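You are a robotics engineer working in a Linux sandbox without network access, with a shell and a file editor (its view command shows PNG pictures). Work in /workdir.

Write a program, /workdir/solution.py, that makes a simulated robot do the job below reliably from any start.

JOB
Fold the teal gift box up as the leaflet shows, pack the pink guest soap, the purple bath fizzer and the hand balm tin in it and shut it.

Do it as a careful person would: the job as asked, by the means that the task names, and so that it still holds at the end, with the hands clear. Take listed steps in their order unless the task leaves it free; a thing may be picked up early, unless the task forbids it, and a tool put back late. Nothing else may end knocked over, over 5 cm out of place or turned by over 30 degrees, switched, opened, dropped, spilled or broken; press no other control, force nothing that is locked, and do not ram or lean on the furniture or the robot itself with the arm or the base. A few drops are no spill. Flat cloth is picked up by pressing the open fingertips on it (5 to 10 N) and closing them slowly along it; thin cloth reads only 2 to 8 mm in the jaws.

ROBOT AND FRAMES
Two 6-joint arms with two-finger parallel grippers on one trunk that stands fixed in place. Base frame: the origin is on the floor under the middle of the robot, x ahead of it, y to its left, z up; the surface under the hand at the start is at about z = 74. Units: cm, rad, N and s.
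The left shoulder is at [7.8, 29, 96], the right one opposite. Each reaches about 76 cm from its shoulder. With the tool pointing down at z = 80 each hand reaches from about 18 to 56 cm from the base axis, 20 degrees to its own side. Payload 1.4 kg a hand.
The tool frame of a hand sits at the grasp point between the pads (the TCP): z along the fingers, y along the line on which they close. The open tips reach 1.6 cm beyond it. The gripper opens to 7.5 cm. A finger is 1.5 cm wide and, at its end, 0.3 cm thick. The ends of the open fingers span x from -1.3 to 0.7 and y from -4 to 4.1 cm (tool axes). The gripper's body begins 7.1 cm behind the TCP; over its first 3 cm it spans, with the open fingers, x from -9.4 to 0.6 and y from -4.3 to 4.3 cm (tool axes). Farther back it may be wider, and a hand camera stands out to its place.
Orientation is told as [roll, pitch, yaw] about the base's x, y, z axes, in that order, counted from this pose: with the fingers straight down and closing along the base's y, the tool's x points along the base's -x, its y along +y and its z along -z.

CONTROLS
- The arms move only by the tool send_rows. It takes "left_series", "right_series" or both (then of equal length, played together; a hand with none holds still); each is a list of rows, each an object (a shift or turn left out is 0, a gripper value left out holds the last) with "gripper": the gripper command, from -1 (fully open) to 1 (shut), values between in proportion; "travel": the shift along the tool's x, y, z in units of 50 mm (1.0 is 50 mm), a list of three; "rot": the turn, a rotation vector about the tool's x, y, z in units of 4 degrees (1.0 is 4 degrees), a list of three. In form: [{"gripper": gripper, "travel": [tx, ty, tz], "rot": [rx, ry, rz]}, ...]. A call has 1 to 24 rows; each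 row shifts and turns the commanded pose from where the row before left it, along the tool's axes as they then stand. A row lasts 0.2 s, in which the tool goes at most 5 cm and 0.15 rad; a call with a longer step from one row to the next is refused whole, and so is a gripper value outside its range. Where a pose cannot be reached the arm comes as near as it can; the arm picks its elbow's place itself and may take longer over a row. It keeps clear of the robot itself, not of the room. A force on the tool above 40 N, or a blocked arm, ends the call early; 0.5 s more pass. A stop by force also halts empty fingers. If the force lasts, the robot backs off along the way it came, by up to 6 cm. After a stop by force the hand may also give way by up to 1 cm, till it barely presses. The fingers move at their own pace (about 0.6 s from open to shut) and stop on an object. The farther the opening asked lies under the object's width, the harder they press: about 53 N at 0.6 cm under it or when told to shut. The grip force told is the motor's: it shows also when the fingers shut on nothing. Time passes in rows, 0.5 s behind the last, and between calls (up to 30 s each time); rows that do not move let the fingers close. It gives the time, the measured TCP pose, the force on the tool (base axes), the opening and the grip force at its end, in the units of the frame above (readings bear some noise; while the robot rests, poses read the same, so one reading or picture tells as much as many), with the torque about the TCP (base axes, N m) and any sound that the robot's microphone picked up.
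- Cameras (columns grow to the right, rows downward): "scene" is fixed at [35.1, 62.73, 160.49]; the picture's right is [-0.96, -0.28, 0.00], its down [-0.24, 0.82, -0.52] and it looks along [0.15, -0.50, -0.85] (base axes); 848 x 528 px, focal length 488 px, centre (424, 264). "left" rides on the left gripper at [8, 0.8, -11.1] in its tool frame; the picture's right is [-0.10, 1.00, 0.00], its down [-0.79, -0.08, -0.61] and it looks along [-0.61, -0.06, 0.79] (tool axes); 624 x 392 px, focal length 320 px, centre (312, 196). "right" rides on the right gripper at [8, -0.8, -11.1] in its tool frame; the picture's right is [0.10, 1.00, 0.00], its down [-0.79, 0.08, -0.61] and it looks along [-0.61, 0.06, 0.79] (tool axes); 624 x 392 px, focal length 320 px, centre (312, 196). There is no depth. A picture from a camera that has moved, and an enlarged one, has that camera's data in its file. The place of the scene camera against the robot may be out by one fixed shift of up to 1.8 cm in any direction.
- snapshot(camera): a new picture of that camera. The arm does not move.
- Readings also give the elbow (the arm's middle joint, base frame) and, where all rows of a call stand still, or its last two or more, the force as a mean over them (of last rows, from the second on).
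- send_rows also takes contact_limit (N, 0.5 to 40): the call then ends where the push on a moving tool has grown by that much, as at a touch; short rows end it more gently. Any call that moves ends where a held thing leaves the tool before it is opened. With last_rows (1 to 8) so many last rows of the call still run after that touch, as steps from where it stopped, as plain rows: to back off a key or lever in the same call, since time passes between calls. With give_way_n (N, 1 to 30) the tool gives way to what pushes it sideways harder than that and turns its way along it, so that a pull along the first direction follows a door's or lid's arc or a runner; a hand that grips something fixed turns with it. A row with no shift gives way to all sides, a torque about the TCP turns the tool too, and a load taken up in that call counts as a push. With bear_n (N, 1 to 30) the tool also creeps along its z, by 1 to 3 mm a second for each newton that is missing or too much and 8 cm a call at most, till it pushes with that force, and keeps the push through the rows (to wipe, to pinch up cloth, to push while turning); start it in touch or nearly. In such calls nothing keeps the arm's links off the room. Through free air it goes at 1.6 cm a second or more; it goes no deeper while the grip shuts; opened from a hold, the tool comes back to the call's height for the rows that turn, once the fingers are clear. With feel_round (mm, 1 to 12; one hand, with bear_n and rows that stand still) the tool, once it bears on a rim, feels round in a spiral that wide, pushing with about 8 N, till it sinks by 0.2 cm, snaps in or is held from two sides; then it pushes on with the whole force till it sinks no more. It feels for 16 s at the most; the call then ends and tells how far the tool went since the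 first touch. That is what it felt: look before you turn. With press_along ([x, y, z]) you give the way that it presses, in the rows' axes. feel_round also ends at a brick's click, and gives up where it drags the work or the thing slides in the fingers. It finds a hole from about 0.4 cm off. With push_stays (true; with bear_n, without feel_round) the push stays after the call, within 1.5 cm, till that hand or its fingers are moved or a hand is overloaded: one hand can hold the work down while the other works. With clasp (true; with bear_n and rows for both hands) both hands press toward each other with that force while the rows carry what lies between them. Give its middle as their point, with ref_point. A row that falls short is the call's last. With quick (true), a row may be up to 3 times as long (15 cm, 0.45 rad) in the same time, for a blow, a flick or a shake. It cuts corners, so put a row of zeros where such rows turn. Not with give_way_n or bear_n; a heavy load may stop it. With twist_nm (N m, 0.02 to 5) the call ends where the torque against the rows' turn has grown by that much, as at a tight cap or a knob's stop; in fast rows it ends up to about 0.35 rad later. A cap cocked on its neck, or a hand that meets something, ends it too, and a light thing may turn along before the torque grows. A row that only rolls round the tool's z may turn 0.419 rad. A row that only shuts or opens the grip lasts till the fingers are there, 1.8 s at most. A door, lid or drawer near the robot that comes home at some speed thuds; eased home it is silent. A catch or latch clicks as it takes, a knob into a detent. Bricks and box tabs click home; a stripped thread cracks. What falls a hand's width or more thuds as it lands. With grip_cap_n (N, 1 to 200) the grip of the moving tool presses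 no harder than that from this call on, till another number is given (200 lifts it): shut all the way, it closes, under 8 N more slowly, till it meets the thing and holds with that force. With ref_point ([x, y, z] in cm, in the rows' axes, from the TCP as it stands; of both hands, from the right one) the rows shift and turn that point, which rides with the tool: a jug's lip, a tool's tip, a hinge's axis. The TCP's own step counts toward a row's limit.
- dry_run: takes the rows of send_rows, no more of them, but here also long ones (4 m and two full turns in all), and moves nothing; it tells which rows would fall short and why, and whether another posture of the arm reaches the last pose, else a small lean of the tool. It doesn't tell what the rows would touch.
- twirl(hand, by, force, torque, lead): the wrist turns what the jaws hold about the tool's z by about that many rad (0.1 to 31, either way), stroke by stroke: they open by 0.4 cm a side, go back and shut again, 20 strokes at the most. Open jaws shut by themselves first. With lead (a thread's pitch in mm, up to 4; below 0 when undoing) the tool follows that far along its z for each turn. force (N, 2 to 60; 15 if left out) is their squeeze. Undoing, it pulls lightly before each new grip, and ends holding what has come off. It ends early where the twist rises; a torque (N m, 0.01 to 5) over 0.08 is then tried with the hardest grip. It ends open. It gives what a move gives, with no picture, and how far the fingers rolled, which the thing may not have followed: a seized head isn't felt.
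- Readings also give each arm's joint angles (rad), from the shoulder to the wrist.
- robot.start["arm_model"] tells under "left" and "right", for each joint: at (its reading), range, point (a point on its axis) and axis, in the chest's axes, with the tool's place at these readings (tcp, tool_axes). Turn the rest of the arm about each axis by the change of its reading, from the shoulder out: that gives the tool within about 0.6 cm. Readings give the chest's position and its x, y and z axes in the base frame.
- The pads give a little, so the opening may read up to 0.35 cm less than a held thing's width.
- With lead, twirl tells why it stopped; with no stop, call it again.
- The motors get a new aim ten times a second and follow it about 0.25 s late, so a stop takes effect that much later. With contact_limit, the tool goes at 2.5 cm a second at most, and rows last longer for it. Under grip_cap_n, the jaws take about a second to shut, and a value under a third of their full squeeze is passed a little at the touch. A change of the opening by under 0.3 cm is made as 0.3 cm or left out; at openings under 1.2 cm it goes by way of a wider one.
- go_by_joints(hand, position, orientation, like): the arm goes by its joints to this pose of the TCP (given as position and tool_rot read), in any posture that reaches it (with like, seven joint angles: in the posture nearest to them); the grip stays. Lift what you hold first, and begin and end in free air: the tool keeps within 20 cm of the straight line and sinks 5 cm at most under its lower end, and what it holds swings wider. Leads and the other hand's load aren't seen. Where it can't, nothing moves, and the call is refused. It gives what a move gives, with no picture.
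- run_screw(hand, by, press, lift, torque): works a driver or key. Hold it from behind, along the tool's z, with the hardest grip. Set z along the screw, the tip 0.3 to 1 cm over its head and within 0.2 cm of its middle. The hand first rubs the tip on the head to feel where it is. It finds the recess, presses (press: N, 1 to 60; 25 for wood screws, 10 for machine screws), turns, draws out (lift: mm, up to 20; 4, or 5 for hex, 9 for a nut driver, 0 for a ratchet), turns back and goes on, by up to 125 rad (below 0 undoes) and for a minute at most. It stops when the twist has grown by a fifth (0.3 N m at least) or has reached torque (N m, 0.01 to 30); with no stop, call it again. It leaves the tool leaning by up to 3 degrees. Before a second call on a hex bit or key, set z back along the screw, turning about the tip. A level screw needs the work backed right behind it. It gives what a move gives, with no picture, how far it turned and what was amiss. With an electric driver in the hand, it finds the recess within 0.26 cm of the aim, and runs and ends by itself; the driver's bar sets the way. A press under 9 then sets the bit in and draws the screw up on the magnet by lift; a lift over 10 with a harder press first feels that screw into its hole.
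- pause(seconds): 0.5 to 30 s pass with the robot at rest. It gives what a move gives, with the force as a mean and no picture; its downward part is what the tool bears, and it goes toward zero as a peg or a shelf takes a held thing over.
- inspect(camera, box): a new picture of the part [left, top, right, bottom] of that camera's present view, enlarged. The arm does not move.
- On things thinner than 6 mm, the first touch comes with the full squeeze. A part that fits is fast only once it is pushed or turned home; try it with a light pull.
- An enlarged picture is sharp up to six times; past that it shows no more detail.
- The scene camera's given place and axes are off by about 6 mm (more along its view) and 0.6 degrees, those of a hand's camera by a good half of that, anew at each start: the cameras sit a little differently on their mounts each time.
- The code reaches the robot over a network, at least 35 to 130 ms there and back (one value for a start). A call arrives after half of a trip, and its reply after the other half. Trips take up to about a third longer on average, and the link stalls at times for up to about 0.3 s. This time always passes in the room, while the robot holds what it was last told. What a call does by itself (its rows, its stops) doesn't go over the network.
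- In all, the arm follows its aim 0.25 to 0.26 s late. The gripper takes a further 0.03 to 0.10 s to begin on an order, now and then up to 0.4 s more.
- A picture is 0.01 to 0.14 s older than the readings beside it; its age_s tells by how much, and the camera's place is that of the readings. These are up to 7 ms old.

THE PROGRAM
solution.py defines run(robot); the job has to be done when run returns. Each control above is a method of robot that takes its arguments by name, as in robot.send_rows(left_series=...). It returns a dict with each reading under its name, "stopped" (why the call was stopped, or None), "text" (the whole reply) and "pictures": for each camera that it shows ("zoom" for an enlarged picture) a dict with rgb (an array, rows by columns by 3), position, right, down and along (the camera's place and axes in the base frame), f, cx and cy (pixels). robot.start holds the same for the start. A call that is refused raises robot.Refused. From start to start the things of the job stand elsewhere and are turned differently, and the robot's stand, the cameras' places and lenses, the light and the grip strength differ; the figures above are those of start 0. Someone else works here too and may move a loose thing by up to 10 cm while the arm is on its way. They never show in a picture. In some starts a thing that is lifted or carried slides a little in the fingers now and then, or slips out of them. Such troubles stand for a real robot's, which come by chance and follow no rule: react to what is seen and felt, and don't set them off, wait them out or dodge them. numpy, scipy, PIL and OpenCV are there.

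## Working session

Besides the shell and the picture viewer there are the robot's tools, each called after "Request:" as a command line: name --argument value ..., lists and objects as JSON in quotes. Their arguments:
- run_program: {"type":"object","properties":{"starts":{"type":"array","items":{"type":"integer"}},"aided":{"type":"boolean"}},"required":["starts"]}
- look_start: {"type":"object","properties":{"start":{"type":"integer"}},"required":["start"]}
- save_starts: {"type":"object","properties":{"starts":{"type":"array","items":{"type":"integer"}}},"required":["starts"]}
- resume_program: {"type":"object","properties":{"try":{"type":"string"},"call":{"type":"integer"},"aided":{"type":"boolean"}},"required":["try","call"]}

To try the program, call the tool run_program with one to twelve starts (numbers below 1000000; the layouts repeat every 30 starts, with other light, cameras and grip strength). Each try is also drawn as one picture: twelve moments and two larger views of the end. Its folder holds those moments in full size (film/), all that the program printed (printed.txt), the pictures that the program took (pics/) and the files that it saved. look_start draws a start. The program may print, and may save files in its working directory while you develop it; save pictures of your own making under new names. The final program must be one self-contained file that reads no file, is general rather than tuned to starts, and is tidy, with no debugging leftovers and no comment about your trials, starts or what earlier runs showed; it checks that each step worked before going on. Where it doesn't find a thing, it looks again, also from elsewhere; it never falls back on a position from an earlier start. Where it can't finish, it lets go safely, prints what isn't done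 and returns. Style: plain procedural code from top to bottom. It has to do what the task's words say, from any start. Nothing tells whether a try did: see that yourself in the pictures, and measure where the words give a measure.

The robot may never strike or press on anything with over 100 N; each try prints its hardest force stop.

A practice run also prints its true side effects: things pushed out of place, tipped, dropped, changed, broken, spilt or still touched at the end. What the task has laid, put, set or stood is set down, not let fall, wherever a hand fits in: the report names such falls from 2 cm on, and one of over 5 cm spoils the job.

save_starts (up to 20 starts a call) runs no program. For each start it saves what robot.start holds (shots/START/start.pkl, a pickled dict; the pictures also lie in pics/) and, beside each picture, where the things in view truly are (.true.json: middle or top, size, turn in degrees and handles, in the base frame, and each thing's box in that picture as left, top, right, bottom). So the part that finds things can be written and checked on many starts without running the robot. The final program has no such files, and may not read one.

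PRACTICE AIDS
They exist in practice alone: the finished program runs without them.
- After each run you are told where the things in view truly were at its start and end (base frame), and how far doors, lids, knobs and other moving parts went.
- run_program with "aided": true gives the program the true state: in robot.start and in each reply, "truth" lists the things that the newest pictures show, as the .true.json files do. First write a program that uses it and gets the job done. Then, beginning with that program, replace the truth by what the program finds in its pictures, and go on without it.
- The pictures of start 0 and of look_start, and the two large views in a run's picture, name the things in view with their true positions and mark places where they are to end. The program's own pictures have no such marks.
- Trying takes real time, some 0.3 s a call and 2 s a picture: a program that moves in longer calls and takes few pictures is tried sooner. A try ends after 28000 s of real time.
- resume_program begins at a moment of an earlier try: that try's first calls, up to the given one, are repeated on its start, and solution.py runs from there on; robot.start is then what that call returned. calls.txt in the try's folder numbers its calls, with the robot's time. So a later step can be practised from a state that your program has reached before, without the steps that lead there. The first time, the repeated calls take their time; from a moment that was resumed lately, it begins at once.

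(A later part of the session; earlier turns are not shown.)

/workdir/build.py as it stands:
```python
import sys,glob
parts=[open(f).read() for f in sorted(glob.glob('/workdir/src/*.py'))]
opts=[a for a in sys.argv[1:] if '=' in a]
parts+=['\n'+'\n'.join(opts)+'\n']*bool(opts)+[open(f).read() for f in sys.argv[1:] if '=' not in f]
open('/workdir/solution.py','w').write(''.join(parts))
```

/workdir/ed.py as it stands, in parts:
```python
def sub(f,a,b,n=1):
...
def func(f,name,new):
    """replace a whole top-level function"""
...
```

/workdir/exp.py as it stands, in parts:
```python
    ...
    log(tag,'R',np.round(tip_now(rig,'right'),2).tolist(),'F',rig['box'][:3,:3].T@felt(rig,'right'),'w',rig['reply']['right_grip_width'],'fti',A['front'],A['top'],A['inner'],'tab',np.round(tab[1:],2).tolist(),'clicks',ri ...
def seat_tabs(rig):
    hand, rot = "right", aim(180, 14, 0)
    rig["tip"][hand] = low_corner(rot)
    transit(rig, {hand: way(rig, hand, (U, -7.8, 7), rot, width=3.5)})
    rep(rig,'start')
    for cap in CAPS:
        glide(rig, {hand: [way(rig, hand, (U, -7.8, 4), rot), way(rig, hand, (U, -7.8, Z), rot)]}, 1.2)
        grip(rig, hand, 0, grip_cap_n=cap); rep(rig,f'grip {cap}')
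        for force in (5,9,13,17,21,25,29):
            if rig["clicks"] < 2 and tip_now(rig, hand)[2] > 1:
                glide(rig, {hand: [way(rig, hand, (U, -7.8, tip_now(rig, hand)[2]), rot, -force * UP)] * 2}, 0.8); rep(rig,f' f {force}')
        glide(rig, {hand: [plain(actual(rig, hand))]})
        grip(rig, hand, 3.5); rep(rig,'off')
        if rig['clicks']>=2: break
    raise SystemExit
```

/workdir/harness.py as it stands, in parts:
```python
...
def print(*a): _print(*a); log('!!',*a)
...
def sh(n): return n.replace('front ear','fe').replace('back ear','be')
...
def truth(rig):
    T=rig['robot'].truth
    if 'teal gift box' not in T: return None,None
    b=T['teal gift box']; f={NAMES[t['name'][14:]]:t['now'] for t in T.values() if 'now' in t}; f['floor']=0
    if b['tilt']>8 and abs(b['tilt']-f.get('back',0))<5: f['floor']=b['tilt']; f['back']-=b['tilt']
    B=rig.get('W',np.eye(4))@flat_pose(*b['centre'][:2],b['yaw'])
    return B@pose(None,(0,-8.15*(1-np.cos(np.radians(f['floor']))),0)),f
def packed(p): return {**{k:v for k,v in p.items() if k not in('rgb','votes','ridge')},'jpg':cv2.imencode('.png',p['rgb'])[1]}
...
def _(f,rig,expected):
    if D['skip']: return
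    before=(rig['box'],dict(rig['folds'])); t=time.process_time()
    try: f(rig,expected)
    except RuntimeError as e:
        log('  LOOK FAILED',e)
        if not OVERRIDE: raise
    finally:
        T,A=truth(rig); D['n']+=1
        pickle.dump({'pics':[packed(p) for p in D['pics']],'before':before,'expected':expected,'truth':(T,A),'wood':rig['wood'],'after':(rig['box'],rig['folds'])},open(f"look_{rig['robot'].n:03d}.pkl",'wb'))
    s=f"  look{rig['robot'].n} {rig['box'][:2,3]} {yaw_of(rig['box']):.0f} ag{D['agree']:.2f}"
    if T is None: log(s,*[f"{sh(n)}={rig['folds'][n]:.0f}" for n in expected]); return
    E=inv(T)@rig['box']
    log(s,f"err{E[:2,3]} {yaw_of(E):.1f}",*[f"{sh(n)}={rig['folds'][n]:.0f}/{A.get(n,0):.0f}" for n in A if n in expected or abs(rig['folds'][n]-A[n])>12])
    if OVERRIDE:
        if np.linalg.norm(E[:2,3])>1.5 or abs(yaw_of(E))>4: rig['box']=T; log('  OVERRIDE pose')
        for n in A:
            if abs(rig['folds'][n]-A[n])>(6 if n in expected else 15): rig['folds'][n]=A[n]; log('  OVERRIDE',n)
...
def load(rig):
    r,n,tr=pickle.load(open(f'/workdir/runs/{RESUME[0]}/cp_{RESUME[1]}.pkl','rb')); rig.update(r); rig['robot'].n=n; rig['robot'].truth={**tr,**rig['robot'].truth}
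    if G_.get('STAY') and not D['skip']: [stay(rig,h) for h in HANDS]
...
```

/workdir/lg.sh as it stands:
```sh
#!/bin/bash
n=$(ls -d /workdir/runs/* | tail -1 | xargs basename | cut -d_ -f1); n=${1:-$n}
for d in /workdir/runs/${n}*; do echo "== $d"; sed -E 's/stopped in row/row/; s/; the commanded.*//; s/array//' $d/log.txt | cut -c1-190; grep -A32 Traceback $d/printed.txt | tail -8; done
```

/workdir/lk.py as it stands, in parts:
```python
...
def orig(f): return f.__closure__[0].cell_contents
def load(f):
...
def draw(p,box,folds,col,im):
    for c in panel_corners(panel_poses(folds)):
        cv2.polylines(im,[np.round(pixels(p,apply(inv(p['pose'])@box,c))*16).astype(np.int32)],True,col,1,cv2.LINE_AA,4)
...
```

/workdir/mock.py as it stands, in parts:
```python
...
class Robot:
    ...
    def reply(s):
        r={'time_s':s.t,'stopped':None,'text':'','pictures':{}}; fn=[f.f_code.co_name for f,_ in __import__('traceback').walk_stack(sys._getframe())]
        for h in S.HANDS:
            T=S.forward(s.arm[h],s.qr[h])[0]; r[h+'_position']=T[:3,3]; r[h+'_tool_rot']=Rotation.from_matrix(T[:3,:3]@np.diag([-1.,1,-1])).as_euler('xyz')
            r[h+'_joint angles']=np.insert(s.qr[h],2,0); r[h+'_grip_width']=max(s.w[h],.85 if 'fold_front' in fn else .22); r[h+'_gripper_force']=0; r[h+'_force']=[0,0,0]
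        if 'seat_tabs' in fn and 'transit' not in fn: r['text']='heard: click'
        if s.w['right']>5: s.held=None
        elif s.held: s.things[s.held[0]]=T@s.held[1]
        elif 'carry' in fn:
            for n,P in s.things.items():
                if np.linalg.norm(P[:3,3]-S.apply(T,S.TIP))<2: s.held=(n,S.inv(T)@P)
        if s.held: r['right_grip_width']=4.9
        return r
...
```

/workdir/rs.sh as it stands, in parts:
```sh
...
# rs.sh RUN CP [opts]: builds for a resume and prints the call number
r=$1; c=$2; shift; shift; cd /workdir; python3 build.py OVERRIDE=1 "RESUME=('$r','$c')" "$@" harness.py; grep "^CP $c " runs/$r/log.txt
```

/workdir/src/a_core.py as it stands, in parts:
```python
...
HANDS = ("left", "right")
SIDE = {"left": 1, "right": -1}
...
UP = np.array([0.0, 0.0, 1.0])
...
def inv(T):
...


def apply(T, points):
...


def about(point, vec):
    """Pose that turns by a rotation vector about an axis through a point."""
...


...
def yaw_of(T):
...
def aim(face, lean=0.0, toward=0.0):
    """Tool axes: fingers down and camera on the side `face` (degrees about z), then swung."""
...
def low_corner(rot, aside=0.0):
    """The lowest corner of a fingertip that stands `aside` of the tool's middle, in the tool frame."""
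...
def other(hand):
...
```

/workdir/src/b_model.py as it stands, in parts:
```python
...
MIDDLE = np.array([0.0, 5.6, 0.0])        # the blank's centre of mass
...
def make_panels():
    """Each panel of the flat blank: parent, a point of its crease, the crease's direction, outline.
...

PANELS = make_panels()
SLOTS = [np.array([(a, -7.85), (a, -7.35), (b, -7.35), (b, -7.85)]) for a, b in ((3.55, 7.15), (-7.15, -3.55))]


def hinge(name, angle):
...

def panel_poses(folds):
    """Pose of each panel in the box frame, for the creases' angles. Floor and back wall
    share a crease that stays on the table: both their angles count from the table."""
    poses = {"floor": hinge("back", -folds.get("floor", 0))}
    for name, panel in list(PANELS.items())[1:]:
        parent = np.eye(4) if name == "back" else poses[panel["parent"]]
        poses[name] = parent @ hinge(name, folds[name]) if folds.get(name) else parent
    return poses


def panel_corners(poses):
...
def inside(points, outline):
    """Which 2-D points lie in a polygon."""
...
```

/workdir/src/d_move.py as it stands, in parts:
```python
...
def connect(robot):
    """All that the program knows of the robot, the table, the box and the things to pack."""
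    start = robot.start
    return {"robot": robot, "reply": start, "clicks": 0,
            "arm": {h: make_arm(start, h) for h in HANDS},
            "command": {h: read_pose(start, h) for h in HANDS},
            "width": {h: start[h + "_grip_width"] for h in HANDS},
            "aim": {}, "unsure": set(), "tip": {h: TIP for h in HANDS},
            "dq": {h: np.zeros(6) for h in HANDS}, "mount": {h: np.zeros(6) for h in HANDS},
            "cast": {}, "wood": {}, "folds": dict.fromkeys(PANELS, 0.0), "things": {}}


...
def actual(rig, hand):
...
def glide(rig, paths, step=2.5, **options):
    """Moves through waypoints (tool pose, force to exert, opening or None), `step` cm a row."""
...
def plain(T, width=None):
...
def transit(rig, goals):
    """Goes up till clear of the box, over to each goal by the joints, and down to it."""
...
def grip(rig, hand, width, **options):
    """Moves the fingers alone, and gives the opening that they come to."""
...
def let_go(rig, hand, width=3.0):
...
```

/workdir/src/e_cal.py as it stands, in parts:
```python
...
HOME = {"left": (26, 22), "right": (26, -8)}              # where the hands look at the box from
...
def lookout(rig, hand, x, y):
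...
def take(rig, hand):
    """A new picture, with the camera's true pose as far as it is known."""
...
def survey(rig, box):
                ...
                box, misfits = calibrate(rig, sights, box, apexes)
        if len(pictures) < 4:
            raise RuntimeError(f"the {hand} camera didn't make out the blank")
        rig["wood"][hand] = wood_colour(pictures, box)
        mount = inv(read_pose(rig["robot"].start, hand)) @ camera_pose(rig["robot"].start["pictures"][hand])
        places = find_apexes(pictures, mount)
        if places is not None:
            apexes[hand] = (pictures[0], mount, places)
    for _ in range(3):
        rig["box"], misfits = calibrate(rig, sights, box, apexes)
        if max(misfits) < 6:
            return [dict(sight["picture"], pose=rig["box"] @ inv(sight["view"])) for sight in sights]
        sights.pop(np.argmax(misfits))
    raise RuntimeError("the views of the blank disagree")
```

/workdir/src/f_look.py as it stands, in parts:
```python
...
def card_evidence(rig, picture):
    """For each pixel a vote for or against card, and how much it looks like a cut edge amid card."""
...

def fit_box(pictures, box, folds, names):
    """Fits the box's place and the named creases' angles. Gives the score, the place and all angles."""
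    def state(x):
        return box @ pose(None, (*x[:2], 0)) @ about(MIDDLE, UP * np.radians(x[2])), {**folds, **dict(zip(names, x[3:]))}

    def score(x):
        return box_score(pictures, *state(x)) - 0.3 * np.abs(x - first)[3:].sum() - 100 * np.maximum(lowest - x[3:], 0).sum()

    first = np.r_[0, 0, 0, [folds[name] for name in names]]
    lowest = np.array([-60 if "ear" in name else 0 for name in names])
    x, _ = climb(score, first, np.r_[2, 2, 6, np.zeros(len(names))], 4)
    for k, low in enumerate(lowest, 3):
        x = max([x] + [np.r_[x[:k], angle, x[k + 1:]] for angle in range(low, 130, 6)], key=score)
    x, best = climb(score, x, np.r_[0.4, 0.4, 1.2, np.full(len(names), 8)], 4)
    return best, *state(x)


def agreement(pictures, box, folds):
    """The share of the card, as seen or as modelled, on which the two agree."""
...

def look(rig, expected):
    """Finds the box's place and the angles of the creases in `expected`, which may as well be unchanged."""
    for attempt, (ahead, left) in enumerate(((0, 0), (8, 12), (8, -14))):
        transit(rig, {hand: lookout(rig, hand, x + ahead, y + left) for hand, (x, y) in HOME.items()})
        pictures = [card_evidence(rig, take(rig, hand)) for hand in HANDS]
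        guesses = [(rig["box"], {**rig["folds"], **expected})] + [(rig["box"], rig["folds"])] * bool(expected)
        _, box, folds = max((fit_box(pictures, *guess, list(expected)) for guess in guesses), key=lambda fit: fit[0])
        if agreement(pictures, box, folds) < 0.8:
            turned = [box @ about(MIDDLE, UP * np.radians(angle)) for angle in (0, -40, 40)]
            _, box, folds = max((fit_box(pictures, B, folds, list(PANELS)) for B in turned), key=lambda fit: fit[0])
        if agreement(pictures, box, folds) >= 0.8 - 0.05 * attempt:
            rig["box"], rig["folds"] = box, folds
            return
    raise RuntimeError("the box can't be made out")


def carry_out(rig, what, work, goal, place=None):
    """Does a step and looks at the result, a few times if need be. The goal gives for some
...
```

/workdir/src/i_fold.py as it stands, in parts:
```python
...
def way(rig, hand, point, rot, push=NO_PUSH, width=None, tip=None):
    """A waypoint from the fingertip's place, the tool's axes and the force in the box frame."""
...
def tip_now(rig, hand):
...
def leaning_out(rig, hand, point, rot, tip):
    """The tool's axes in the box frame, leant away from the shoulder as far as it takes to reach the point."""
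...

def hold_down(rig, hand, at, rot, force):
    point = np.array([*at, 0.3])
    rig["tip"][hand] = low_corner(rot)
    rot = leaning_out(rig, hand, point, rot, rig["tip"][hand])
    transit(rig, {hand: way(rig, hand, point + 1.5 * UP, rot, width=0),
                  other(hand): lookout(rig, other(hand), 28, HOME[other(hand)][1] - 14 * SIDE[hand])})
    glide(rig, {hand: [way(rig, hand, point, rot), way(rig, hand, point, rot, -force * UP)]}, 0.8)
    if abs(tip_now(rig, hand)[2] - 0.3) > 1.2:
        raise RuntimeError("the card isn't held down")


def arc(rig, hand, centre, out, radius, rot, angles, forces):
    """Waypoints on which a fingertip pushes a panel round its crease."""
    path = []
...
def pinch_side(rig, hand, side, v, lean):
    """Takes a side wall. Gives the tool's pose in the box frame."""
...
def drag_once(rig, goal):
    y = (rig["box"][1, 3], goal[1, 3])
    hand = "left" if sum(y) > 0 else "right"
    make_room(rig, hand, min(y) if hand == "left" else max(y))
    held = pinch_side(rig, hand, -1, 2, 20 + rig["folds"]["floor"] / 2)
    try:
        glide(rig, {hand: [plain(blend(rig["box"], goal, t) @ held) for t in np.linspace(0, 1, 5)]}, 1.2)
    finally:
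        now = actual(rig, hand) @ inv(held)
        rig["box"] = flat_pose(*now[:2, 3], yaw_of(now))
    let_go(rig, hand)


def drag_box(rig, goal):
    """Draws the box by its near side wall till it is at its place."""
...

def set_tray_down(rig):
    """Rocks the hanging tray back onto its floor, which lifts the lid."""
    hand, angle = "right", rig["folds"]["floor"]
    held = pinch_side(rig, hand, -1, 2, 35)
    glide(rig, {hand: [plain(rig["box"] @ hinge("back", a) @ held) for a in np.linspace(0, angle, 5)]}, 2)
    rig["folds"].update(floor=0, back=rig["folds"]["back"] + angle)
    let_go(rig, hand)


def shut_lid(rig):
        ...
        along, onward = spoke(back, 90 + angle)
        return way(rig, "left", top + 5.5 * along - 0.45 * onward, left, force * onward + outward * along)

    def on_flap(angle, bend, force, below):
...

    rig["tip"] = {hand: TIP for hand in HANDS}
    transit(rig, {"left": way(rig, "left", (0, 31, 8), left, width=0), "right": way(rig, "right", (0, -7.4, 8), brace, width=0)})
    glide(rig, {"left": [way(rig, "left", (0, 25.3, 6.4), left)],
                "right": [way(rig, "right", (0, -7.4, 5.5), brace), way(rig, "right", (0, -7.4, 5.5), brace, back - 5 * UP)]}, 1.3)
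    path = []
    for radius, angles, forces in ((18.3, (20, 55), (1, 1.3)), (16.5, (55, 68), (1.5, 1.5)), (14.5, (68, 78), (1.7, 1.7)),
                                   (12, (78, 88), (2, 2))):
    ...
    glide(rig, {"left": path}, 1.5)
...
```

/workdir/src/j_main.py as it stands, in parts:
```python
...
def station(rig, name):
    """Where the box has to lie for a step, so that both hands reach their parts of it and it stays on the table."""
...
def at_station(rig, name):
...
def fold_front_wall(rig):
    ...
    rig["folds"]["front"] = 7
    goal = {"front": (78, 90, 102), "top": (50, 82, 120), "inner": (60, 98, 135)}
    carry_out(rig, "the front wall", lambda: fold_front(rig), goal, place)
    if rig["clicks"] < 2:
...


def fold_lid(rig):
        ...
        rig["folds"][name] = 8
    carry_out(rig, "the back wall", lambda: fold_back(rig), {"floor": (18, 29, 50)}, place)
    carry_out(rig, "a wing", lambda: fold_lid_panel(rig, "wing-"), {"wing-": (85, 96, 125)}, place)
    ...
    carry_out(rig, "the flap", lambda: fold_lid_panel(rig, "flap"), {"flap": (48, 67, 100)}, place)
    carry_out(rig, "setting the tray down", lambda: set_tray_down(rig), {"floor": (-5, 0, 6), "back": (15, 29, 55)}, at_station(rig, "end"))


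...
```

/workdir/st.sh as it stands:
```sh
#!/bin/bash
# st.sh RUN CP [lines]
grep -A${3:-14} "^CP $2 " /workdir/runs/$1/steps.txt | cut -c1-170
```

```bash
cd /workdir && python3 - <<'E'
from ed import *
func('i','seat_tabs','''
def seat_tabs(rig):
    """Takes the double wall lightly and slides the fingers down it till the inner wall's tabs click."""
    hand, rot = "right", aim(180, 14, 0)
    rig["tip"][hand] = low_corner(rot)
    transit(rig, {hand: way(rig, hand, (0, -7.8, 7), rot, width=5)})
    for u, squeeze in ((0, 8), (3, 6), (-3, 11)):
        glide(rig, {hand: [way(rig, hand, (u, -7.8, 4), rot), way(rig, hand, (u, -7.8, 2.3), rot)]}, 1.2)
        grip(rig, hand, 2.2)
        grip(rig, hand, 0, grip_cap_n=squeeze)
        for force in (14, 18, 22, 25, 28, 31):
            height = tip_now(rig, hand)[2]
            if rig["clicks"] < 2 and height > 1:
                glide(rig, {hand: [way(rig, hand, (u, -7.8, height), rot, -force * UP)] * 3}, 0.8)
        glide(rig, {hand: [plain(actual(rig, hand))]})
        grip(rig, hand, 3.5)
        if rig["clicks"] >= 2:
            return
    raise RuntimeError("the tabs didn't click")
''')
func('b','panel_poses','''
def panel_poses(folds):
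    """Pose of each panel in the box frame, for the creases' angles. A box that is bent at its back
    crease rocks on it: either the tray lies on the table, or the lid does and the tray is hanging."""
    poses = {"floor": hinge("back", -folds["back"] if folds.get("hanging") else 0)}
    for name in CREASES:
        parent = poses[PANELS[name]["parent"]]
        poses[name] = parent @ hinge(name, folds[name]) if folds.get(name) else parent
    return poses
''')
sub('b','PANELS = make_panels()\n','PANELS = make_panels()\nCREASES = list(PANELS)[1:]\n')
sub('d','"folds": dict.fromkeys(PANELS, 0.0)','"folds": dict.fromkeys(CREASES, 0.0) | {"hanging": False}')
func('f','look','''
def look(rig, expected):
    """Finds the box's place and the angles of the creases in `expected`, which may as well be unchanged."""
    guesses = [rig["folds"] | expected] + [rig["folds"]] * bool(expected)
    guesses = [folds | {"hanging": rocked} for folds in guesses for rocked in (False, True) if 8 < folds["back"] < 50 or not rocked]
    for attempt, (ahead, left) in enumerate(((0, 0), (8, 12), (8, -14))):
        transit(rig, {hand: lookout(rig, hand, x + ahead, y + left) for hand, (x, y) in HOME.items()})
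        pictures = [card_evidence(rig, take(rig, hand)) for hand in HANDS]
        _, box, folds = max((fit_box(pictures, rig["box"], guess, list(expected), 0.3) for guess in guesses), key=lambda fit: fit[0])
        if agreement(pictures, box, folds) < 0.8:
            turned = [box @ about(MIDDLE, UP * np.radians(angle)) for angle in (0, -40, 40)]
            _, box, folds = max((fit_box(pictures, B, folds, CREASES, 12) for B in turned), key=lambda fit: fit[0])
        if agreement(pictures, box, folds) >= 0.8 - 0.05 * attempt:
            rig["box"], rig["folds"] = box, folds
            return
    raise RuntimeError("the box can't be made out")
''')
sub('f','''def fit_box(pictures, box, folds, names):
    """Fits the box's place and the named creases' angles. Gives the score, the place and all angles."""''','''def fit_box(pictures, box, folds, names, cost):
    """Fits the box's place and the named creases' angles, at a cost for each degree of change.
    Gives the score, the place and all angles."""''')
sub('f','- 0.3 * np.abs(x - first)','- cost * np.abs(x - first)')
func('i','hold_down','''
def hold_down(rig, hand, at, rot, force):
    """Presses a point of the blank onto the table with the shut fingertips."""
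    point = np.array([*at, 0.3])
    name = next(name for name, panel in PANELS.items() if inside(point[None, :2], panel["outline"]))
    rig["tip"][hand] = low_corner(rot)
    rot = leaning_out(rig, hand, point, rot, rig["tip"][hand])
    transit(rig, {hand: way(rig, hand, apply(panel_poses(rig["folds"])[name], point) + 1.5 * UP, rot, width=0),
                  other(hand): lookout(rig, other(hand), 28, HOME[other(hand)][1] - 14 * SIDE[hand])})
    glide(rig, {hand: [way(rig, hand, point, rot), way(rig, hand, point, rot, -force * UP)]}, 0.8)
    if abs(tip_now(rig, hand)[2] - 0.3) > 1.2:
        raise RuntimeError("the card isn't held down")
''')
sub('i','20 + rig["folds"]["floor"] / 2','34 if rig["folds"]["hanging"] else 20')
func('i','set_tray_down','''
def set_tray_down(rig):
    """Rocks the hanging tray back onto its floor, which lifts the lid."""
    hand = "right"
    held = pinch_side(rig, hand, -1, 2, 35)
    glide(rig, {hand: [plain(rig["box"] @ hinge("back", a) @ held) for a in np.linspace(0, rig["folds"]["back"], 5)]}, 2)
    let_go(rig, hand)
''')
sub('j','{"floor": (18, 29, 50)}','{"back": (18, 29, 50)}')
sub('j','''    carry_out(rig, "setting the tray down", lambda: set_tray_down(rig), {"floor": (-5, 0, 6), "back": (15, 29, 55)}, at_station(rig, "end"))
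''','''    for _ in range(3):
        drag_box(rig, station(rig, "end"))
        if not rig["folds"]["hanging"]:
            return
        carry_out(rig, "setting the tray down", lambda: set_tray_down(rig), {})
    raise RuntimeError("the tray doesn't stay on the table")
''')
sub('i','way(rig, "left", (0, 31, 8), left, width=0)','way(rig, "left", (0, 32, 4.5), left, width=0)')
sub('i','[way(rig, "left", (0, 25.3, 6.4), left)]','[way(rig, "left", (0, 26.1, 3.6), left)]')
sub('i','(18.3, (20, 55), (1, 1.3))','(18.3, (11, 55), (0.7, 1.3))')
sub('harness.py',"; f['floor']=0\n","; f['hanging']=False\n")
sub('harness.py',"f['floor']=b['tilt']; f['back']-=b['tilt']","f['hanging']=True")
sub('harness.py',"np.radians(f['floor'])","np.radians(f['hanging']*b['tilt'])")
sub('harness.py',"if n in expected or abs(rig['folds'][n]-A[n])>12]","if n in expected or abs(rig['folds'][n]-A[n])>(12 if n!='hanging' else .5)]")
sub('harness.py',"rig.update(r);","rig.update(r); fl=rig['folds'].pop('floor',None); fl is None or rig['folds'].update(hanging=bool(fl>10),back=rig['folds']['back']+fl);")
E
grep -n '"floor"' src/*.py; grep -n "floor" mock.py
cat > lkall.py <<'E'
# replays all saved looks with the present look()
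from lk import *
S.transit=lambda *a:None; S.lookout=lambda *a:None
def conv(f):
    f=dict(f); fl=f.pop('floor',None)
    if fl is not None:
        if 'back' in f and len(f)>3: f.update(hanging=bool(fl>10),back=f['back']+fl)
        else: f['back']=f.get('back',0)+fl
    return f
for f in sorted(sum([glob.glob(f'/workdir/runs/{a}*/look_*.pkl') if 'look' not in a else ['/workdir/runs/'+a] for a in sys.argv[1:]],[])):
    d=load(f); T,A=d['truth']; e=conv(d['expected'])
    if T is None or (not e and not os.environ.get('ALL')): continue
    A=conv(A); rig={'box':d['before'][0],'folds':conv(d['before'][1]),'wood':d['wood']}; S.take=lambda rig,h:[p for p in d['pics'] if p['hand']==h][0]; t=time.time()
    try: orig(S.look)(rig,e)
    except RuntimeError as x: print(x)
    E=inv(T)@rig['box']
    print(f[14:-4],f"ag{S.D['agree']:.2f}",E[:2,3],f'{yaw_of(E):.1f}',*[f"{S.sh(n)}={rig['folds'][n]:.0f}/{A.get(n,0):.0f}" for n in A if n in e or abs(rig['folds'][n]-A[n])>(20 if n!='hanging' else .5)],f'{time.time()-t:.1f}s')
E
python3 build.py OVERRIDE=1 harness.py; python3 lkall.py 059 060 061 062
```

```text
src/b_model.py:20:    panels = {"floor": (None, (0, 0), (1, 0, 0), both_halves([(9.65, -8.15), (9.65, 8.15)])),
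src/b_model.py:21:              "front": ("floor", (0, -8.15), (-1, 0, 0), both_halves([(9.75, -13.45), (9.7, -8.15)])),
src/b_model.py:26:              "back": ("floor", (0, 8.15), (1, 0, 0), both_halves([(9.6, 8.15), (9.6, 13.45)])),
src/b_model.py:31:                ("side", "floor", (9.65, 0), (0, -sign, 0), [(9.65, -7.9), (14.9, -7.9), (14.9, 7.9), (9.65, 7.9)]),
src/b_model.py:56:    poses = {"floor": hinge("back", -folds["back"] if folds.get("hanging") else 0)}
src/c_vis.py:108:        if name == "floor":
059_start0/look_144 ag0.98 [-0.2  0.1] 0.7 fe-=-38/-37 side-=87/88 be-=-35/-37 0.2s
059_start0/look_151 ag0.98 [-0.2  0.1] 0.8 fe+=-2/0 side+=6/6 be+=-3/0 0.2s
059_start0/look_158 ag0.98 [-0.2  0.1] 0.7 fe+=-2/0 side+=6/6 be+=-2/0 0.2s
059_start0/look_165 ag0.98 [-0.2  0.1] 0.8 fe+=-2/0 side+=6/6 be+=-3/0 0.2s
059_start0/look_172 ag0.98 [-0.2  0.1] 0.8 fe+=-1/0 side+=6/6 be+=-3/0 0.2s
060_start30/look_131 ag0.97 [-0.  0.] 0.6 fe-=-38/-37 side-=87/88 be-=-37/-37 0.2s
060_start30/look_149 ag0.97 [-0.1 -0.1] 0.6 fe+=-35/-38 side+=92/88 be+=-40/-38 0.2s
060_start30/look_161 ag0.97 [-0.1  0.1] 0.1 be+=85/81 0.1s
060_start30/look_173 ag0.97 [-0.  -0.1] 0.3 fe-=80/81 0.1s
060_start30/look_195 ag0.97 [0.2 0. ] 0.8 fe+=80/81 0.1s
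060_start30/look_207 ag0.97 [ 0.2 -0. ] 1.0 be-=86/83 0.1s
060_start30/look_240 ag0.98 [ 0.2 -0.1] 1.0 front=42/51 top=79/30 inner=18/58 0.2s
060_start30/look_270 ag0.97 [-0.1 -0. ] 0.4 front=42/46 top=48/27 inner=30/46 0.2s
060_start30/look_297 ag0.97 [-0.1 -0. ] 0.8 front=48/51 top=34/24 inner=22/28 0.2s
060_start30/look_324 ag0.96 [-0.1 -0.1] 0.3 front=48/51 top=42/23 inner=11/26 0.2s
060_start7/look_154 ag0.98 [-0.1 -0.2] 0.5 fe-=0/0 side-=27/28 be-=4/0 0.2s
060_start7/look_166 ag0.98 [ 0.  -0.2] 0.7 fe-=0/0 side-=32/32 be-=2/0 0.2s
060_start7/look_182 ag0.98 [-0.1 -0.3] 0.5 fe-=-41/-39 side-=89/90 be-=-38/-39 0.2s
060_start7/look_200 ag0.98 [-0.2 -0.3] 0.5 fe+=-39/-38 side+=92/88 be+=-39/-38 0.2s
060_start7/look_212 ag0.98 [-0.1 -0.2] 0.3 be+=84/81 0.1s
060_start7/look_224 ag0.98 [-0.3 -0.2] 0.3 fe-=80/81 0.1s
060_start7/look_246 ag0.97 [ 0.1 -0.2] 0.1 fe+=81/81 0.1s
060_start7/look_258 ag0.97 [ 0.1 -0.2] 0.4 be-=86/83 0.1s
060_start7/look_287 ag0.98 [-0.  -0.2] 0.7 front=22/30 top=18/1 inner=2/1 0.2s
060_start7/look_307 ag0.97 [-0.  -0.2] 0.7 front=32/34 top=10/1 inner=2/1 0.2s
060_start7/look_328 ag0.98 [-0.  -0.2] 0.1 front=48/51 top=53/29 inner=36/55 0.2s
060_start7/look_357 ag0.97 [ 0.  -0.1] 0.7 front=42/39 top=18/25 inner=54/50 0.2s
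062_start30/look_239 ag0.97 [ 0.1 -0.1] 0.9 front=90/90 top=82/70 inner=114/108 0.2s
062_start30/look_256 ag0.97 [0.1 0. ] 0.2 front=88/90 top=71/80 inner=115/99 0.2s
062_start30/look_298 ag0.98 [-0.1 -0.2] 0.6 back=29/28 0.2s
062_start30/look_316 ag0.96 [ 0.  -0.1] 1.3 wing-=98/95 0.3s
062_start30/look_343 ag0.91 [-0.  -0.1] 1.6 wing+=114/99 0.3s
062_start30/look_356 ag0.91 [-0.  -0.2] 1.9 flap=77/62 0.3s
062_start30/look_365 ag0.96 [ 0.  -0.4] 0.3 back=18/22 0.3s
```

```bash
cd /workdir && python3 - <<'E'
from ed import *
sub('f','''    for attempt, (ahead, left) in enumerate(''','''    names = [name for name in CREASES if name in expected or name == "back" and rig["folds"][name] > 8]
    for attempt, (ahead, left) in enumerate(''')
sub('f','guess, list(expected), 0.3)','guess, names, 0.3)')
sub('j','"top": (50, 82, 120), "inner": (60, 98, 135)','"top": (0, 78, 180), "inner": (0, 102, 180)')
E
python3 build.py OVERRIDE=1 harness.py; python3 lkall.py 062;  python3 build.py "RESUME=('062_start30','4.3')" harness.py
```

```text
062_start30/look_239 ag0.97 [ 0.1 -0.1] 0.9 front=90/90 top=82/70 inner=114/108 0.2s
062_start30/look_256 ag0.97 [0.1 0. ] 0.2 front=88/90 top=71/80 inner=115/99 0.2s
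062_start30/look_298 ag0.98 [-0.1 -0.2] 0.6 back=29/28 0.2s
062_start30/look_316 ag0.97 [-0.1 -0.3] 0.7 wing-=98/95 0.5s
062_start30/look_343 ag0.96 [ 0.  -0.3] 0.3 wing+=103/99 0.4s
062_start30/look_356 ag0.96 [-0.  -0.5] 0.4 flap=64/62 0.5s
062_start30/look_365 ag0.96 [ 0.  -0.4] 0.3 back=18/22 0.3s
```

Request:
resume_program --try "062_start30" --call 239 --aided true

```text
start 30: the program ran to its end; ended at 1006 s after 242 calls; force stops 0; side effects: none; picture: runs/065_start30/film.png
truly, at the start (base frame, cm): teal gift box middle [43.5, 18.0, 74.1], turned -11.0 degrees; pink guest soap middle [41.5, -5.8, 75.2], turned 159.0 degrees; teal gift box inside top [43.5, 18.2, 74.3], turned -11.0 degrees; purple bath fizzer middle [43.3, -21.9, 75.1], turned -155.0 degrees; hand balm tin middle [57.3, -14.0, 75.0], turned -154.0 degrees; teal gift box left front ear middle [29.3, 9.9, 74.1], turned to -0.0 degrees (shut 90.0, open 0.0); teal gift box left side middle [31.4, 20.4, 74.1], turned to 0.0 degrees (shut 90.0, open 0.0); teal gift box front wall middle [41.4, 7.4, 74.1], turned to -0.0 degrees (shut 90.0, open 0.0); teal gift box wall top middle [40.8, 4.5, 74.1], turned to -0.0 degrees (shut 90.0, open 0.0); teal gift box inner wall middle [40.2, 1.6, 74.1], turned to -0.0 degrees (shut 90.0, open 0.0); teal gift box left back ear middle [33.6, 31.0, 74.1], turned to 0.0 degrees (shut 90.0, open 0.0); teal gift box back wall middle [45.6, 28.6, 74.1], turned to -0.0 degrees (shut 90.0, open 0.0); teal gift box right front ear middle [53.5, 5.0, 74.1], turned to -0.0 degrees (shut 90.0, open 0.0); teal gift box right side middle [55.6, 15.6, 74.1], turned to 0.0 degrees (shut 90.0, open 0.0); teal gift box left lid wing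 middle [36.7, 41.3, 74.1], turned to 0.0 degrees (shut 90.0, open 0.0); teal gift box right back ear middle [57.7, 26.1, 74.1], turned to 0.0 degrees (shut 90.0, open 0.0)
truly, at the end (base frame, cm): teal gift box middle [39.9, -32.3, 74.1], turned -1.0 degrees; pink guest soap middle [39.7, -28.3, 75.5], turned 180.0 degrees; teal gift box inside top [39.9, -32.1, 74.3], turned -1.0 degrees; purple bath fizzer middle [33.7, -34.5, 75.4], turned -159.0 degrees; hand balm tin middle [45.1, -34.1, 75.3], turned -163.0 degrees; teal gift box lid flap middle [40.1, -15.8, 93.3], turned to 73.4 degrees (shut 90.0, open 0.0); teal gift box left lid wing middle [30.9, -18.9, 86.1], turned to 90.6 degrees (shut 90.0, open 0.0); teal gift box lid middle [40.0, -17.3, 84.9], turned to 20.0 degrees (shut 90.0, open 0.0); teal gift box left back ear middle [33.2, -24.2, 76.9], turned to 85.7 degrees (shut 90.0, open 0.0); teal gift box back wall middle [40.0, -22.2, 76.1], turned to 45.8 degrees (shut 90.0, open 0.0); teal gift box left side middle [30.2, -32.2, 76.8], turned to 88.8 degrees (shut 90.0, open 0.0); teal gift box wall top middle [39.8, -40.1, 79.5], turned to 81.0 degrees (shut 90.0, open 0.0); teal gift box right side middle [49.6, -32.4, 76.8], turned to 88.7 degrees (shut 90.0, open 0.0); teal gift box inner wall middle [39.8, -39.7, 76.9], turned to 98.1 degrees (shut 90.0, open 0.0)
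truly, parts that move: teal gift box left front ear turns from 90 (shut) to 0 (open) degrees: -0 at the start, -0 to -0 on the way, -0 at the end; teal gift box left side turns from 90 (shut) to 0 (open) degrees: 0 at the start, 0 to 89.8 on the way, 88.8 at the end; teal gift box front wall turns from 90 (shut) to 0 (open) degrees: -0 at the start, -0 to 90.5 on the way, 89.5 at the end; teal gift box wall top turns from 90 (shut) to 0 (open) degrees: -0 at the start, -0 to 81 on the way, 81 at the end; teal gift box inner wall turns from 90 (shut) to 0 (open) degrees: -0 at the start, -0 to 108.9 on the way, 98.1 at the end; teal gift box left back ear turns from 90 (shut) to 0 (open) degrees: 0 at the start, 0 to 90.1 on the way, 85.7 at the end; teal gift box back wall turns from 90 (shut) to 0 (open) degrees: -0 at the start, -0 to 90.5 on the way, 45.8 at the end; teal gift box right front ear turns from 90 (shut) to 0 (open) degrees: -0 at the start, -0 to -0 on the way, -0 at the end
Trouble with a wing: wing- at 57 degrees.
Trouble with the lid: back at 50 degrees, lid at 0 degrees.
Trouble with the lid: back at 55 degrees, lid at 0 degrees.
Trouble with the lid: back at 50 degrees, lid at 22 degrees.
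Trouble with the lid: stopped in row 17 (right hand): the arm was blocked; the commanded pose is now the measured one.
Stopped, since the lid didn't work. Not done: shutting the box.
```

```bash
cd /workdir && ./lg.sh
```

```text
== /workdir/runs/065_start30
CP 4.3 call 239 t516 the tabs
 SOUND 536.9 heard: click, click
 look257 [38.6 -5.8] -5 ag0.97 err[0.1 -0.1] 0.2 front=89/90 top=78/81 inner=102/98
CP 5.0 call 257 t542 fold_lid
CP 5.1 call 257 t542 starting a crease of the lid
 look268 [38.4 -6.] -5 ag0.97 err[-0.1 -0.2] 0.2
CP 5.2 call 268 t572 starting a crease of the lid
 look277 [39. -6.7] -8 ag0.97 err[-0.1 -0.2] 0.6
 look288 [39. -6.7] -8 ag0.97 err[0. -0.2] 0.6
CP 5.3 call 288 t615 starting a crease of the lid
 look299 [38.9 -6.7] -8 ag0.97 err[-0.1 -0.2] 0.6
CP 5.4 call 299 t643 the back wall
 look308 [38.9 -6.7] -8 ag0.97 err[-0. -0.2] 0.7 back=29/29
CP 5.5 call 308 t671 a wing
 look326 [38.8 -6.9] -8 ag0.97 err[0. -0.3] 0.6 wing-=57/53
!! Trouble with a wing: wing- at 57 degrees.
 look342 [38.8 -6.8] -7 ag0.97 err[-0.1 -0.2] 0.2 wing-=92/91
CP 5.6 call 342 t739 a wing
 look351 [39.7 -7.4] 6 ag0.97 err[0. -0.1] 0.4
 look369 [39.6 -7.5] 6 ag0.97 err[-0. -0.1] 0.4 wing+=85/77
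CP 5.7 call 369 t792 the flap
 look382 [39.7 -7.4] 6 ag0.96 err[0. -0.1] 0.2 flap=75/71
CP 6.0 call 382 t820 pack
 thing386 soap (([45.9, -33.8]), 0, 8860) err [-0. -0.5 0.3]
 thing396 fizzer (([35.9, -33.8]), 0, 4358) err [0.2 -0.5 -0.]
 thing406 tin (([55.7, -31.7]), 0, 4110) err [0.5 -0.2 -0.]
 look419 [39.6 -7.3] 6 ag0.93 err[-0. 0.] 0.2
CP 7.0 call 419 t890 shut
CP 7.1 call 419 t890 the lid
 look437 [39.5 -17.6] 2 ag0.93 err[0. -0.] 0.8 back=50/40 lid=0/14 flap=76/71
!! Trouble with the lid: back at 50 degrees, lid at 0 degrees.
 look455 [38.8 -28.2] -1 ag0.89 err[0.2 -0.] 1.0 back=55/43 lid=0/16 flap=79/72
!! Trouble with the lid: back at 55 degrees, lid at 0 degrees.
 look473 [39.2 -32.2] -4 ag0.85 err[0.3 0.3] -1.7 back=50/46 lid=22/20 flap=78/73
!! Trouble with the lid: back at 50 degrees, lid at 22 degrees.
 STOP 997.5 row 17 (right hand): the arm was blocked
 look481 [39.2 -32.3] -5 ag0.84 err[0.3 0.2] -2.3 back=49/46 lid=28/20 flap=84/73
!! Trouble with the lid: row 17 (right hand): the arm was blocked
!! Stopped, since the lid didn't work. Not done: shutting the box.
END wall 609 cpu 10
```

```bash
cd /workdir && ./st.sh 065_start30 4.3 14; ./st.sh 065_start30 5.5 46 | grep -v "R\[" ;  ./st.sh 065_start30 7.1 16; cat exp_lid.py | tail -60
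```

```text
CP 4.3 call 239 t516 the tabs
 520 seat_tabs:6 R[-0.1 -7.8 2.6] F[0.4 0.1 -1.5] box[-0.1 0.1] -1 t0 fe-=90 side-=90 front=90 top=70 inner=108 be-=82 fe+=90 side+=90 be+=80
 grip right 0.99
 525 seat_tabs:12 R[-0. -7.8 2.4] F[0.1 0.1 -13.5] box[-0. 0.3] -1 t0 
 526 seat_tabs:12 R[-0. -7.7 2.] F[-0.3 -0.2 -15.4] box[-0.1 0.3] -1 t0 
 528 seat_tabs:12 R[-0.7 -8.1 0.1] F[-1.6 -1.3 -11.1] box[-0.3 0.1] -1 t0 top=80 inner=101
 529 seat_tabs:13 R[-0.6 -8.1 0.2] F[-0.2 -0.1 -0.2] box[-0.3 0.1] -1 t0 
 532 seat_tabs:6 R[3.1 -7.7 2.6] F[0.4 0.3 -1.7] box[-0.3 0.1] -1 t0 
 grip right 0.95
 SOUND 536.9 heard: click, click
 537 seat_tabs:12 R[2.5 -7.8 1.1] F[-1.1 -0.9 -7.3] box[-0.4 0.4] 0 t0 
 538 seat_tabs:13 R[2.5 -7.9 1.1] F[0.1 -0.1 -0.3] box[-0.4 0.4] 0 t0 
 look257 [38.6 -5.8] -5 ag0.97 err[0.1 -0.1] 0.2 front=89/90 top=78/81 inner=102/98
CP 5.0 call 257 t542 fold_lid
CP 5.1 call 257 t542 starting a crease of the lid
CP 5.5 call 308 t671 a wing
 685 catch_edge:9 L[-16.1 24.3 0.] F[1. -2.1 -6.] box[0. 0.1] -1 t29 
 686 catch_edge:13 L[-13.4 24.7 -0.] F[3.5 -2. -3.9] box[0. 0.1] -1 t29 
 687 catch_edge:14 L[-13.5 24.6 0.] F[5.4 0.2 0.3] box[0. 0.1] -1 t29 
 691 raise_panel:19 L[-13.3 24.6 2.5] F[5.2 -0.5 0.5] box[0. 0.1] -1 t29 wing-=51
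 693 fold_lid_panel:10 L[-8.8 24.6 2.] F[4.9 0.3 -2.4] box[0. 0.1] -1 t29 wing-=106
 694 fold_lid_panel:10 L[-9.4 25.1 -0.1] F[2.8 -2. -9.8] box[0. 0.1] -1 t29 wing-=81
 695 fold_lid_panel:10 L[-9.4 25.1 -0.] F[2.8 -2.1 -11.] box[0. 0.1] -1 t29 
 696 fold_lid_panel:10 L[-9.4 25.1 -0.] F[2.8 -2. -11.1] box[0. 0.1] -1 t29 
 697 fold_lid_panel:10 L[-9.4 25.1 -0.] F[2.8 -2. -11.1] box[0. 0.1] -1 t29 
 698 fold_lid_panel:10 L[-9.3 25.2 0.3] F[2.2 1. 5.5] box[0. 0.1] -1 t29 wing-=83
 700 fold_lid_panel:10 L[-11. 24.8 3.] F[0.9 -0.3 1.7] box[0. 0.1] -1 t29 wing-=64
 look326 [38.8 -6.9] -8 ag0.97 err[0. -0.3] 0.6 wing-=57/53
!! Trouble with a wing: wing- at 57 degrees.
 721 catch_edge:7 L[-12.3 24.1 2.9] F[0.2 0.3 2.3] box[-0. 0.4] -1 t26 
 724 raise_panel:19 L[-10.8 24.2 3.3] F[2.6 -0.5 -0.7] box[-0. 0.4] -1 t26 wing-=93
 725 fold_lid_panel:10 L[-6.3 24.2 2.6] F[1.9 0.9 -1.1] box[-0. 0.4] -1 t26 wing-=140
 727 fold_lid_panel:10 L[-5.9 24.2 0.7] F[-0.6 0. -6.] box[-0. 0.4] -1 t26 wing-=172
 728 fold_lid_panel:10 L[-5.8 24.4 0.7] F[-0.4 -0.3 -7.8] box[-0. 0.4] -1 t26 
 728 fold_lid_panel:10 L[-5.8 24.4 0.7] F[-0.4 -0.3 -7.8] box[-0. 0.4] -1 t26 
 729 fold_lid_panel:10 L[-5.8 24.4 0.7] F[-0.4 -0.3 -7.8] box[-0. 0.4] -1 t26 
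 730 fold_lid_panel:10 L[-6.2 24.3 1.6] F[-1. 1.3 2.5] box[-0. 0.4] -1 t26 wing-=154
 732 fold_lid_panel:10 L[-10.5 24.4 3.] F[-0.1 0.4 2.4] box[-0. 0.4] -1 t26 wing-=97
 look342 [38.8 -6.8] -7 ag0.97 err[-0.1 -0.2] 0.2 wing-=92/91
CP 5.6 call 342 t739 a wing
 grip right 0.25
 look351 [39.7 -7.4] 6 ag0.97 err[0. -0.1] 0.4
 771 catch_edge:9 L[14.8 24.1 0.1] F[-0.3 -0.1 -2.1] box[-0. 0.1] -0 t26 
 773 catch_edge:13 L[13.9 24.3 0.1] F[-5.1 0.3 -0.1] box[-0. 0.1] -0 t26 
 774 catch_edge:14 L[13.8 24.3 0.1] F[-6.9 0.3 1.1] box[-0. 0.1] -0 t26 
 777 raise_panel:19 L[13.1 24.3 2.9] F[-5.7 0.2 2.] box[-0. 0.1] -0 t26 wing+=54
 779 fold_lid_panel:10 L[6.1 24.6 1.4] F[-4. 1. -0.3] box[-0. 0.1] -0 t26 wing+=161
 780 fold_lid_panel:10 L[4. 25.1 0.2] F[0.5 -1.1 -8.] box[-0. 0.1] -0 t26 wing+=86
 781 fold_lid_panel:10 L[4. 25.1 0.2] F[0.4 -1. -8.9] box[-0. 0.1] -0 t26 
 782 fold_lid_panel:10 L[4. 25.2 0.2] F[0.3 -1.1 -9.] box[-0. 0.1] -0 t26 
 783 fold_lid_panel:10 L[4. 25.2 0.2] F[0.3 -1.1 -9.] box[-0. 0.1] -0 t26 
 784 fold_lid_panel:10 L[3.9 25. 0.5] F[0.2 0.9 3.3] box[-0. 0.1] -0 t26 
 786 fold_lid_panel:10 L[9.3 24.3 3.1] F[-0.2 0.6 2.3] box[-0. 0.1] -0 t26 wing+=78
 look369 [39.6 -7.5] 6 ag0.97 err[-0. -0.1] 0.4 wing+=85/77
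CP 5.7 call 369 t792 the flap
CP 7.1 call 419 t890 the lid
 896 shut_lid:15 L[-0.9 26.3 3.1] F[-0.1 0.7 1.7] R[-0.3 -7.2 5.5] F[-0.1 -0.1 -4.] box[0. -0.] -0 t0 
 901 shut_lid:21 L[-0.9 8.3 12.1] F[0.3 1.4 1.8] box[0. -0.] -0 t0 be-=89 back=86 be+=89 lid=5
 904 shut_lid:22 L[-1.1 4.2 6.5] F[0.1 1. 1.1] box[0.3 -6.1] -0 t0 back=67 lid=17
 906 shut_lid:23 R[-0.2 -9.8 9.2] F[-0.7 -1.1 1.9] box[0.3 -7.] -0 t0 be-=87 back=59 be+=87
 908 shut_lid:27 R[-0.1 -7.4 8.8] F[-0.6 -0.1 0.7] L[-1.1 4. 6.6] F[0.1 0.7 1.8] box[0.3 -7.1] 1 t0 
 909 shut_lid:27 R[-0.4 -5.2 8.2] F[-0.4 -0.5 1.5] L[-1.1 3.7 6.7] F[0. 1.2 2.3] box[0.3 -7.3] 1 t0 back=61
 910 shut_lid:27 R[-0.2 -3.7 7.9] F[-0.5 -0.6 1.3] L[-1.1 3.7 6.7] F[0. 0.8 1.8] box[0.3 -7.3] 1 t0 
 911 shut_lid:27 R[-0.3 -3.9 6.9] F[-0.3 -0.8 1.5] L[-1.3 3.7 6.] F[0.2 0.7 1.1] box[0.3 -7.3] 1 t0 back=60
 912 shut_lid:27 R[-0.3 -4. 5.8] F[-0.3 -1.1 2.] L[-1.5 3.9 4.8] F[0.2 1.2 1.3] box[0.3 -7.3] 1 t0 back=58
 912 shut_lid:27 R[-0.4 -4.3 5.6] F[-0.4 -0.8 1.7] L[-1.7 4.2 3.7] F[0.1 1.2 0.9] box[0.3 -7.3] 1 t0 back=56
 913 shut_lid:27 R[-0.3 -4.5 5.3] F[-0.4 -0.6 0.8] L[-1.6 4.5 3.] F[-0.3 1.6 0.7] box[0.3 -7.4] 1 t0 back=53
 915 shut_lid:28 R[-0.4 -11.7 8.5] F[-0.4 -1.5 2.8] box[0.3 -7.4] 1 t0 
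 917 shut_lid:29 L[-1.5 6.6 0.2] F[-1.4 1.1 -1.9] box[-1.1 -10.1] -4 t0 be-=85 back=38 be+=84
 919 shut_lid:30 L[-0.9 14. 15.1] F[0.5 3.2 3.7] box[-1.1 -10.1] -4 t0 back=40 lid=14
 look437 [39.5 -17.6] 2 ag0.93 err[0. -0.] 0.8 back=50/40 lid=0/14 flap=76/71
!! Trouble with the lid: back at 50 degrees, lid at 0 degrees.

def run(robot):
    rig=restore(robot,'047_start48','tray'); B=boxnow(rig); h='right'
    R=aim(270,8,90); hold(rig,B,h,(-1,-7.6),R,15,z=5.7,zt=8); rise(rig,h,3); st(rig,B,'pressed',[])
    G=pinch_pose({'side-':90},'side-',(-14.4,3),25,(0,-1)); rig['tip'][h]=TIP; B2=flat_pose(41,-12,5)
    transit(rig,{h:P(back_off(B@G,4),4)},8); glide(rig,{h:[P(B@G)]},1.5); grip(rig,h,0,25)
    glide(rig,{h:[P(blend(B,B2,t)@G) for t in np.linspace(0,1,5)]},1.2); see(rig); st(rig,B2,'dragged',[h]); B=boxnow(rig)
    hold(rig,B,'left',(0,31),aim(90,30,270),15)
    def way(a,f=.8): return (B@about(np.array([0,28.8,.13]),np.radians([-a,0,0]))@G,UP*f,None)
    glide(rig,{h:[way(a) for a in np.linspace(0,38,5)]},2.5); st(rig,B,'tilted',[h])
    glide(rig,{h:[way(a,0) for a in np.linspace(38,0,5)]},2.5); st(rig,B,'down',[h])
    grip(rig,h,3); glide(rig,{h:[P(back_off(B@G,4))]},2); rise(rig,'left'); see(rig); st(rig,B,'left',[]); B=boxnow(rig)
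    transit(rig,{'left':W(B,(12,34,14),aim(110,20,300),w=7.5)})
    Rf=swing(aim(90,25,270),8,180); Rn=swing(aim(270,20,90),8,0)
    hold(rig,B,'right',(-11,21),aim(270,20,90),14)
    tilt(rig,B,'left',(13.6,24),0,Rf,33,L=22.8)
    rise(rig,'right'); st(rig,B,'free',[]); B=boxnow(rig)
    hold(rig,B,'left',(11,23),aim(90,20,270),14)
    tilt(rig,B,'right',(-13.6,21),180,Rn,33,L=22.8)
    rise(rig,'left'); see(rig); st(rig,B,'free',[]); B=boxnow(rig); save(rig,'tilted')
    hold(rig,B,'left',(3,25),swing(aim(90,35,270),20,180))
    R=swing(aim(270,20,90),15,0)
    c=fold(rig,B,'right',(-9.2,21),180,4.4,R,r=3.5,lift_n=1.1,push=5.5)
    if ang(rig,'wing-')<40: return
    crush2(rig,B,'right',c,180,R)
    away(rig,'left'); B=boxnow(rig)
    hold(rig,B,'right',(-1,21),swing(aim(270,25,90),22,0))
    R=swing(aim(90,25,270),10,180)
    c=fold(rig,B,'left',(9.2,24.5),0,4.4,R,w=7,r=3.5,lift_n=1.1,push=5.5)
    if ang(rig,'wing+')<40: return
    crush2(rig,B,'left',c,0,R); save(rig,'wings')
    rise(rig,'left'); B=boxnow(rig)
    hold(rig,B,'right',(-3,18.5),aim(270,28,90),22)
    R=swing(aim(180,20,270),8,0)
    c=fold(rig,B,'left',(5,28.8),90,4.45,R,r=3.5,lift_n=1.3,push=6.5)
    if ang(rig,'flap')<40: return
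    crush2(rig,B,'left',c,90,R); save(rig,'flap')
```

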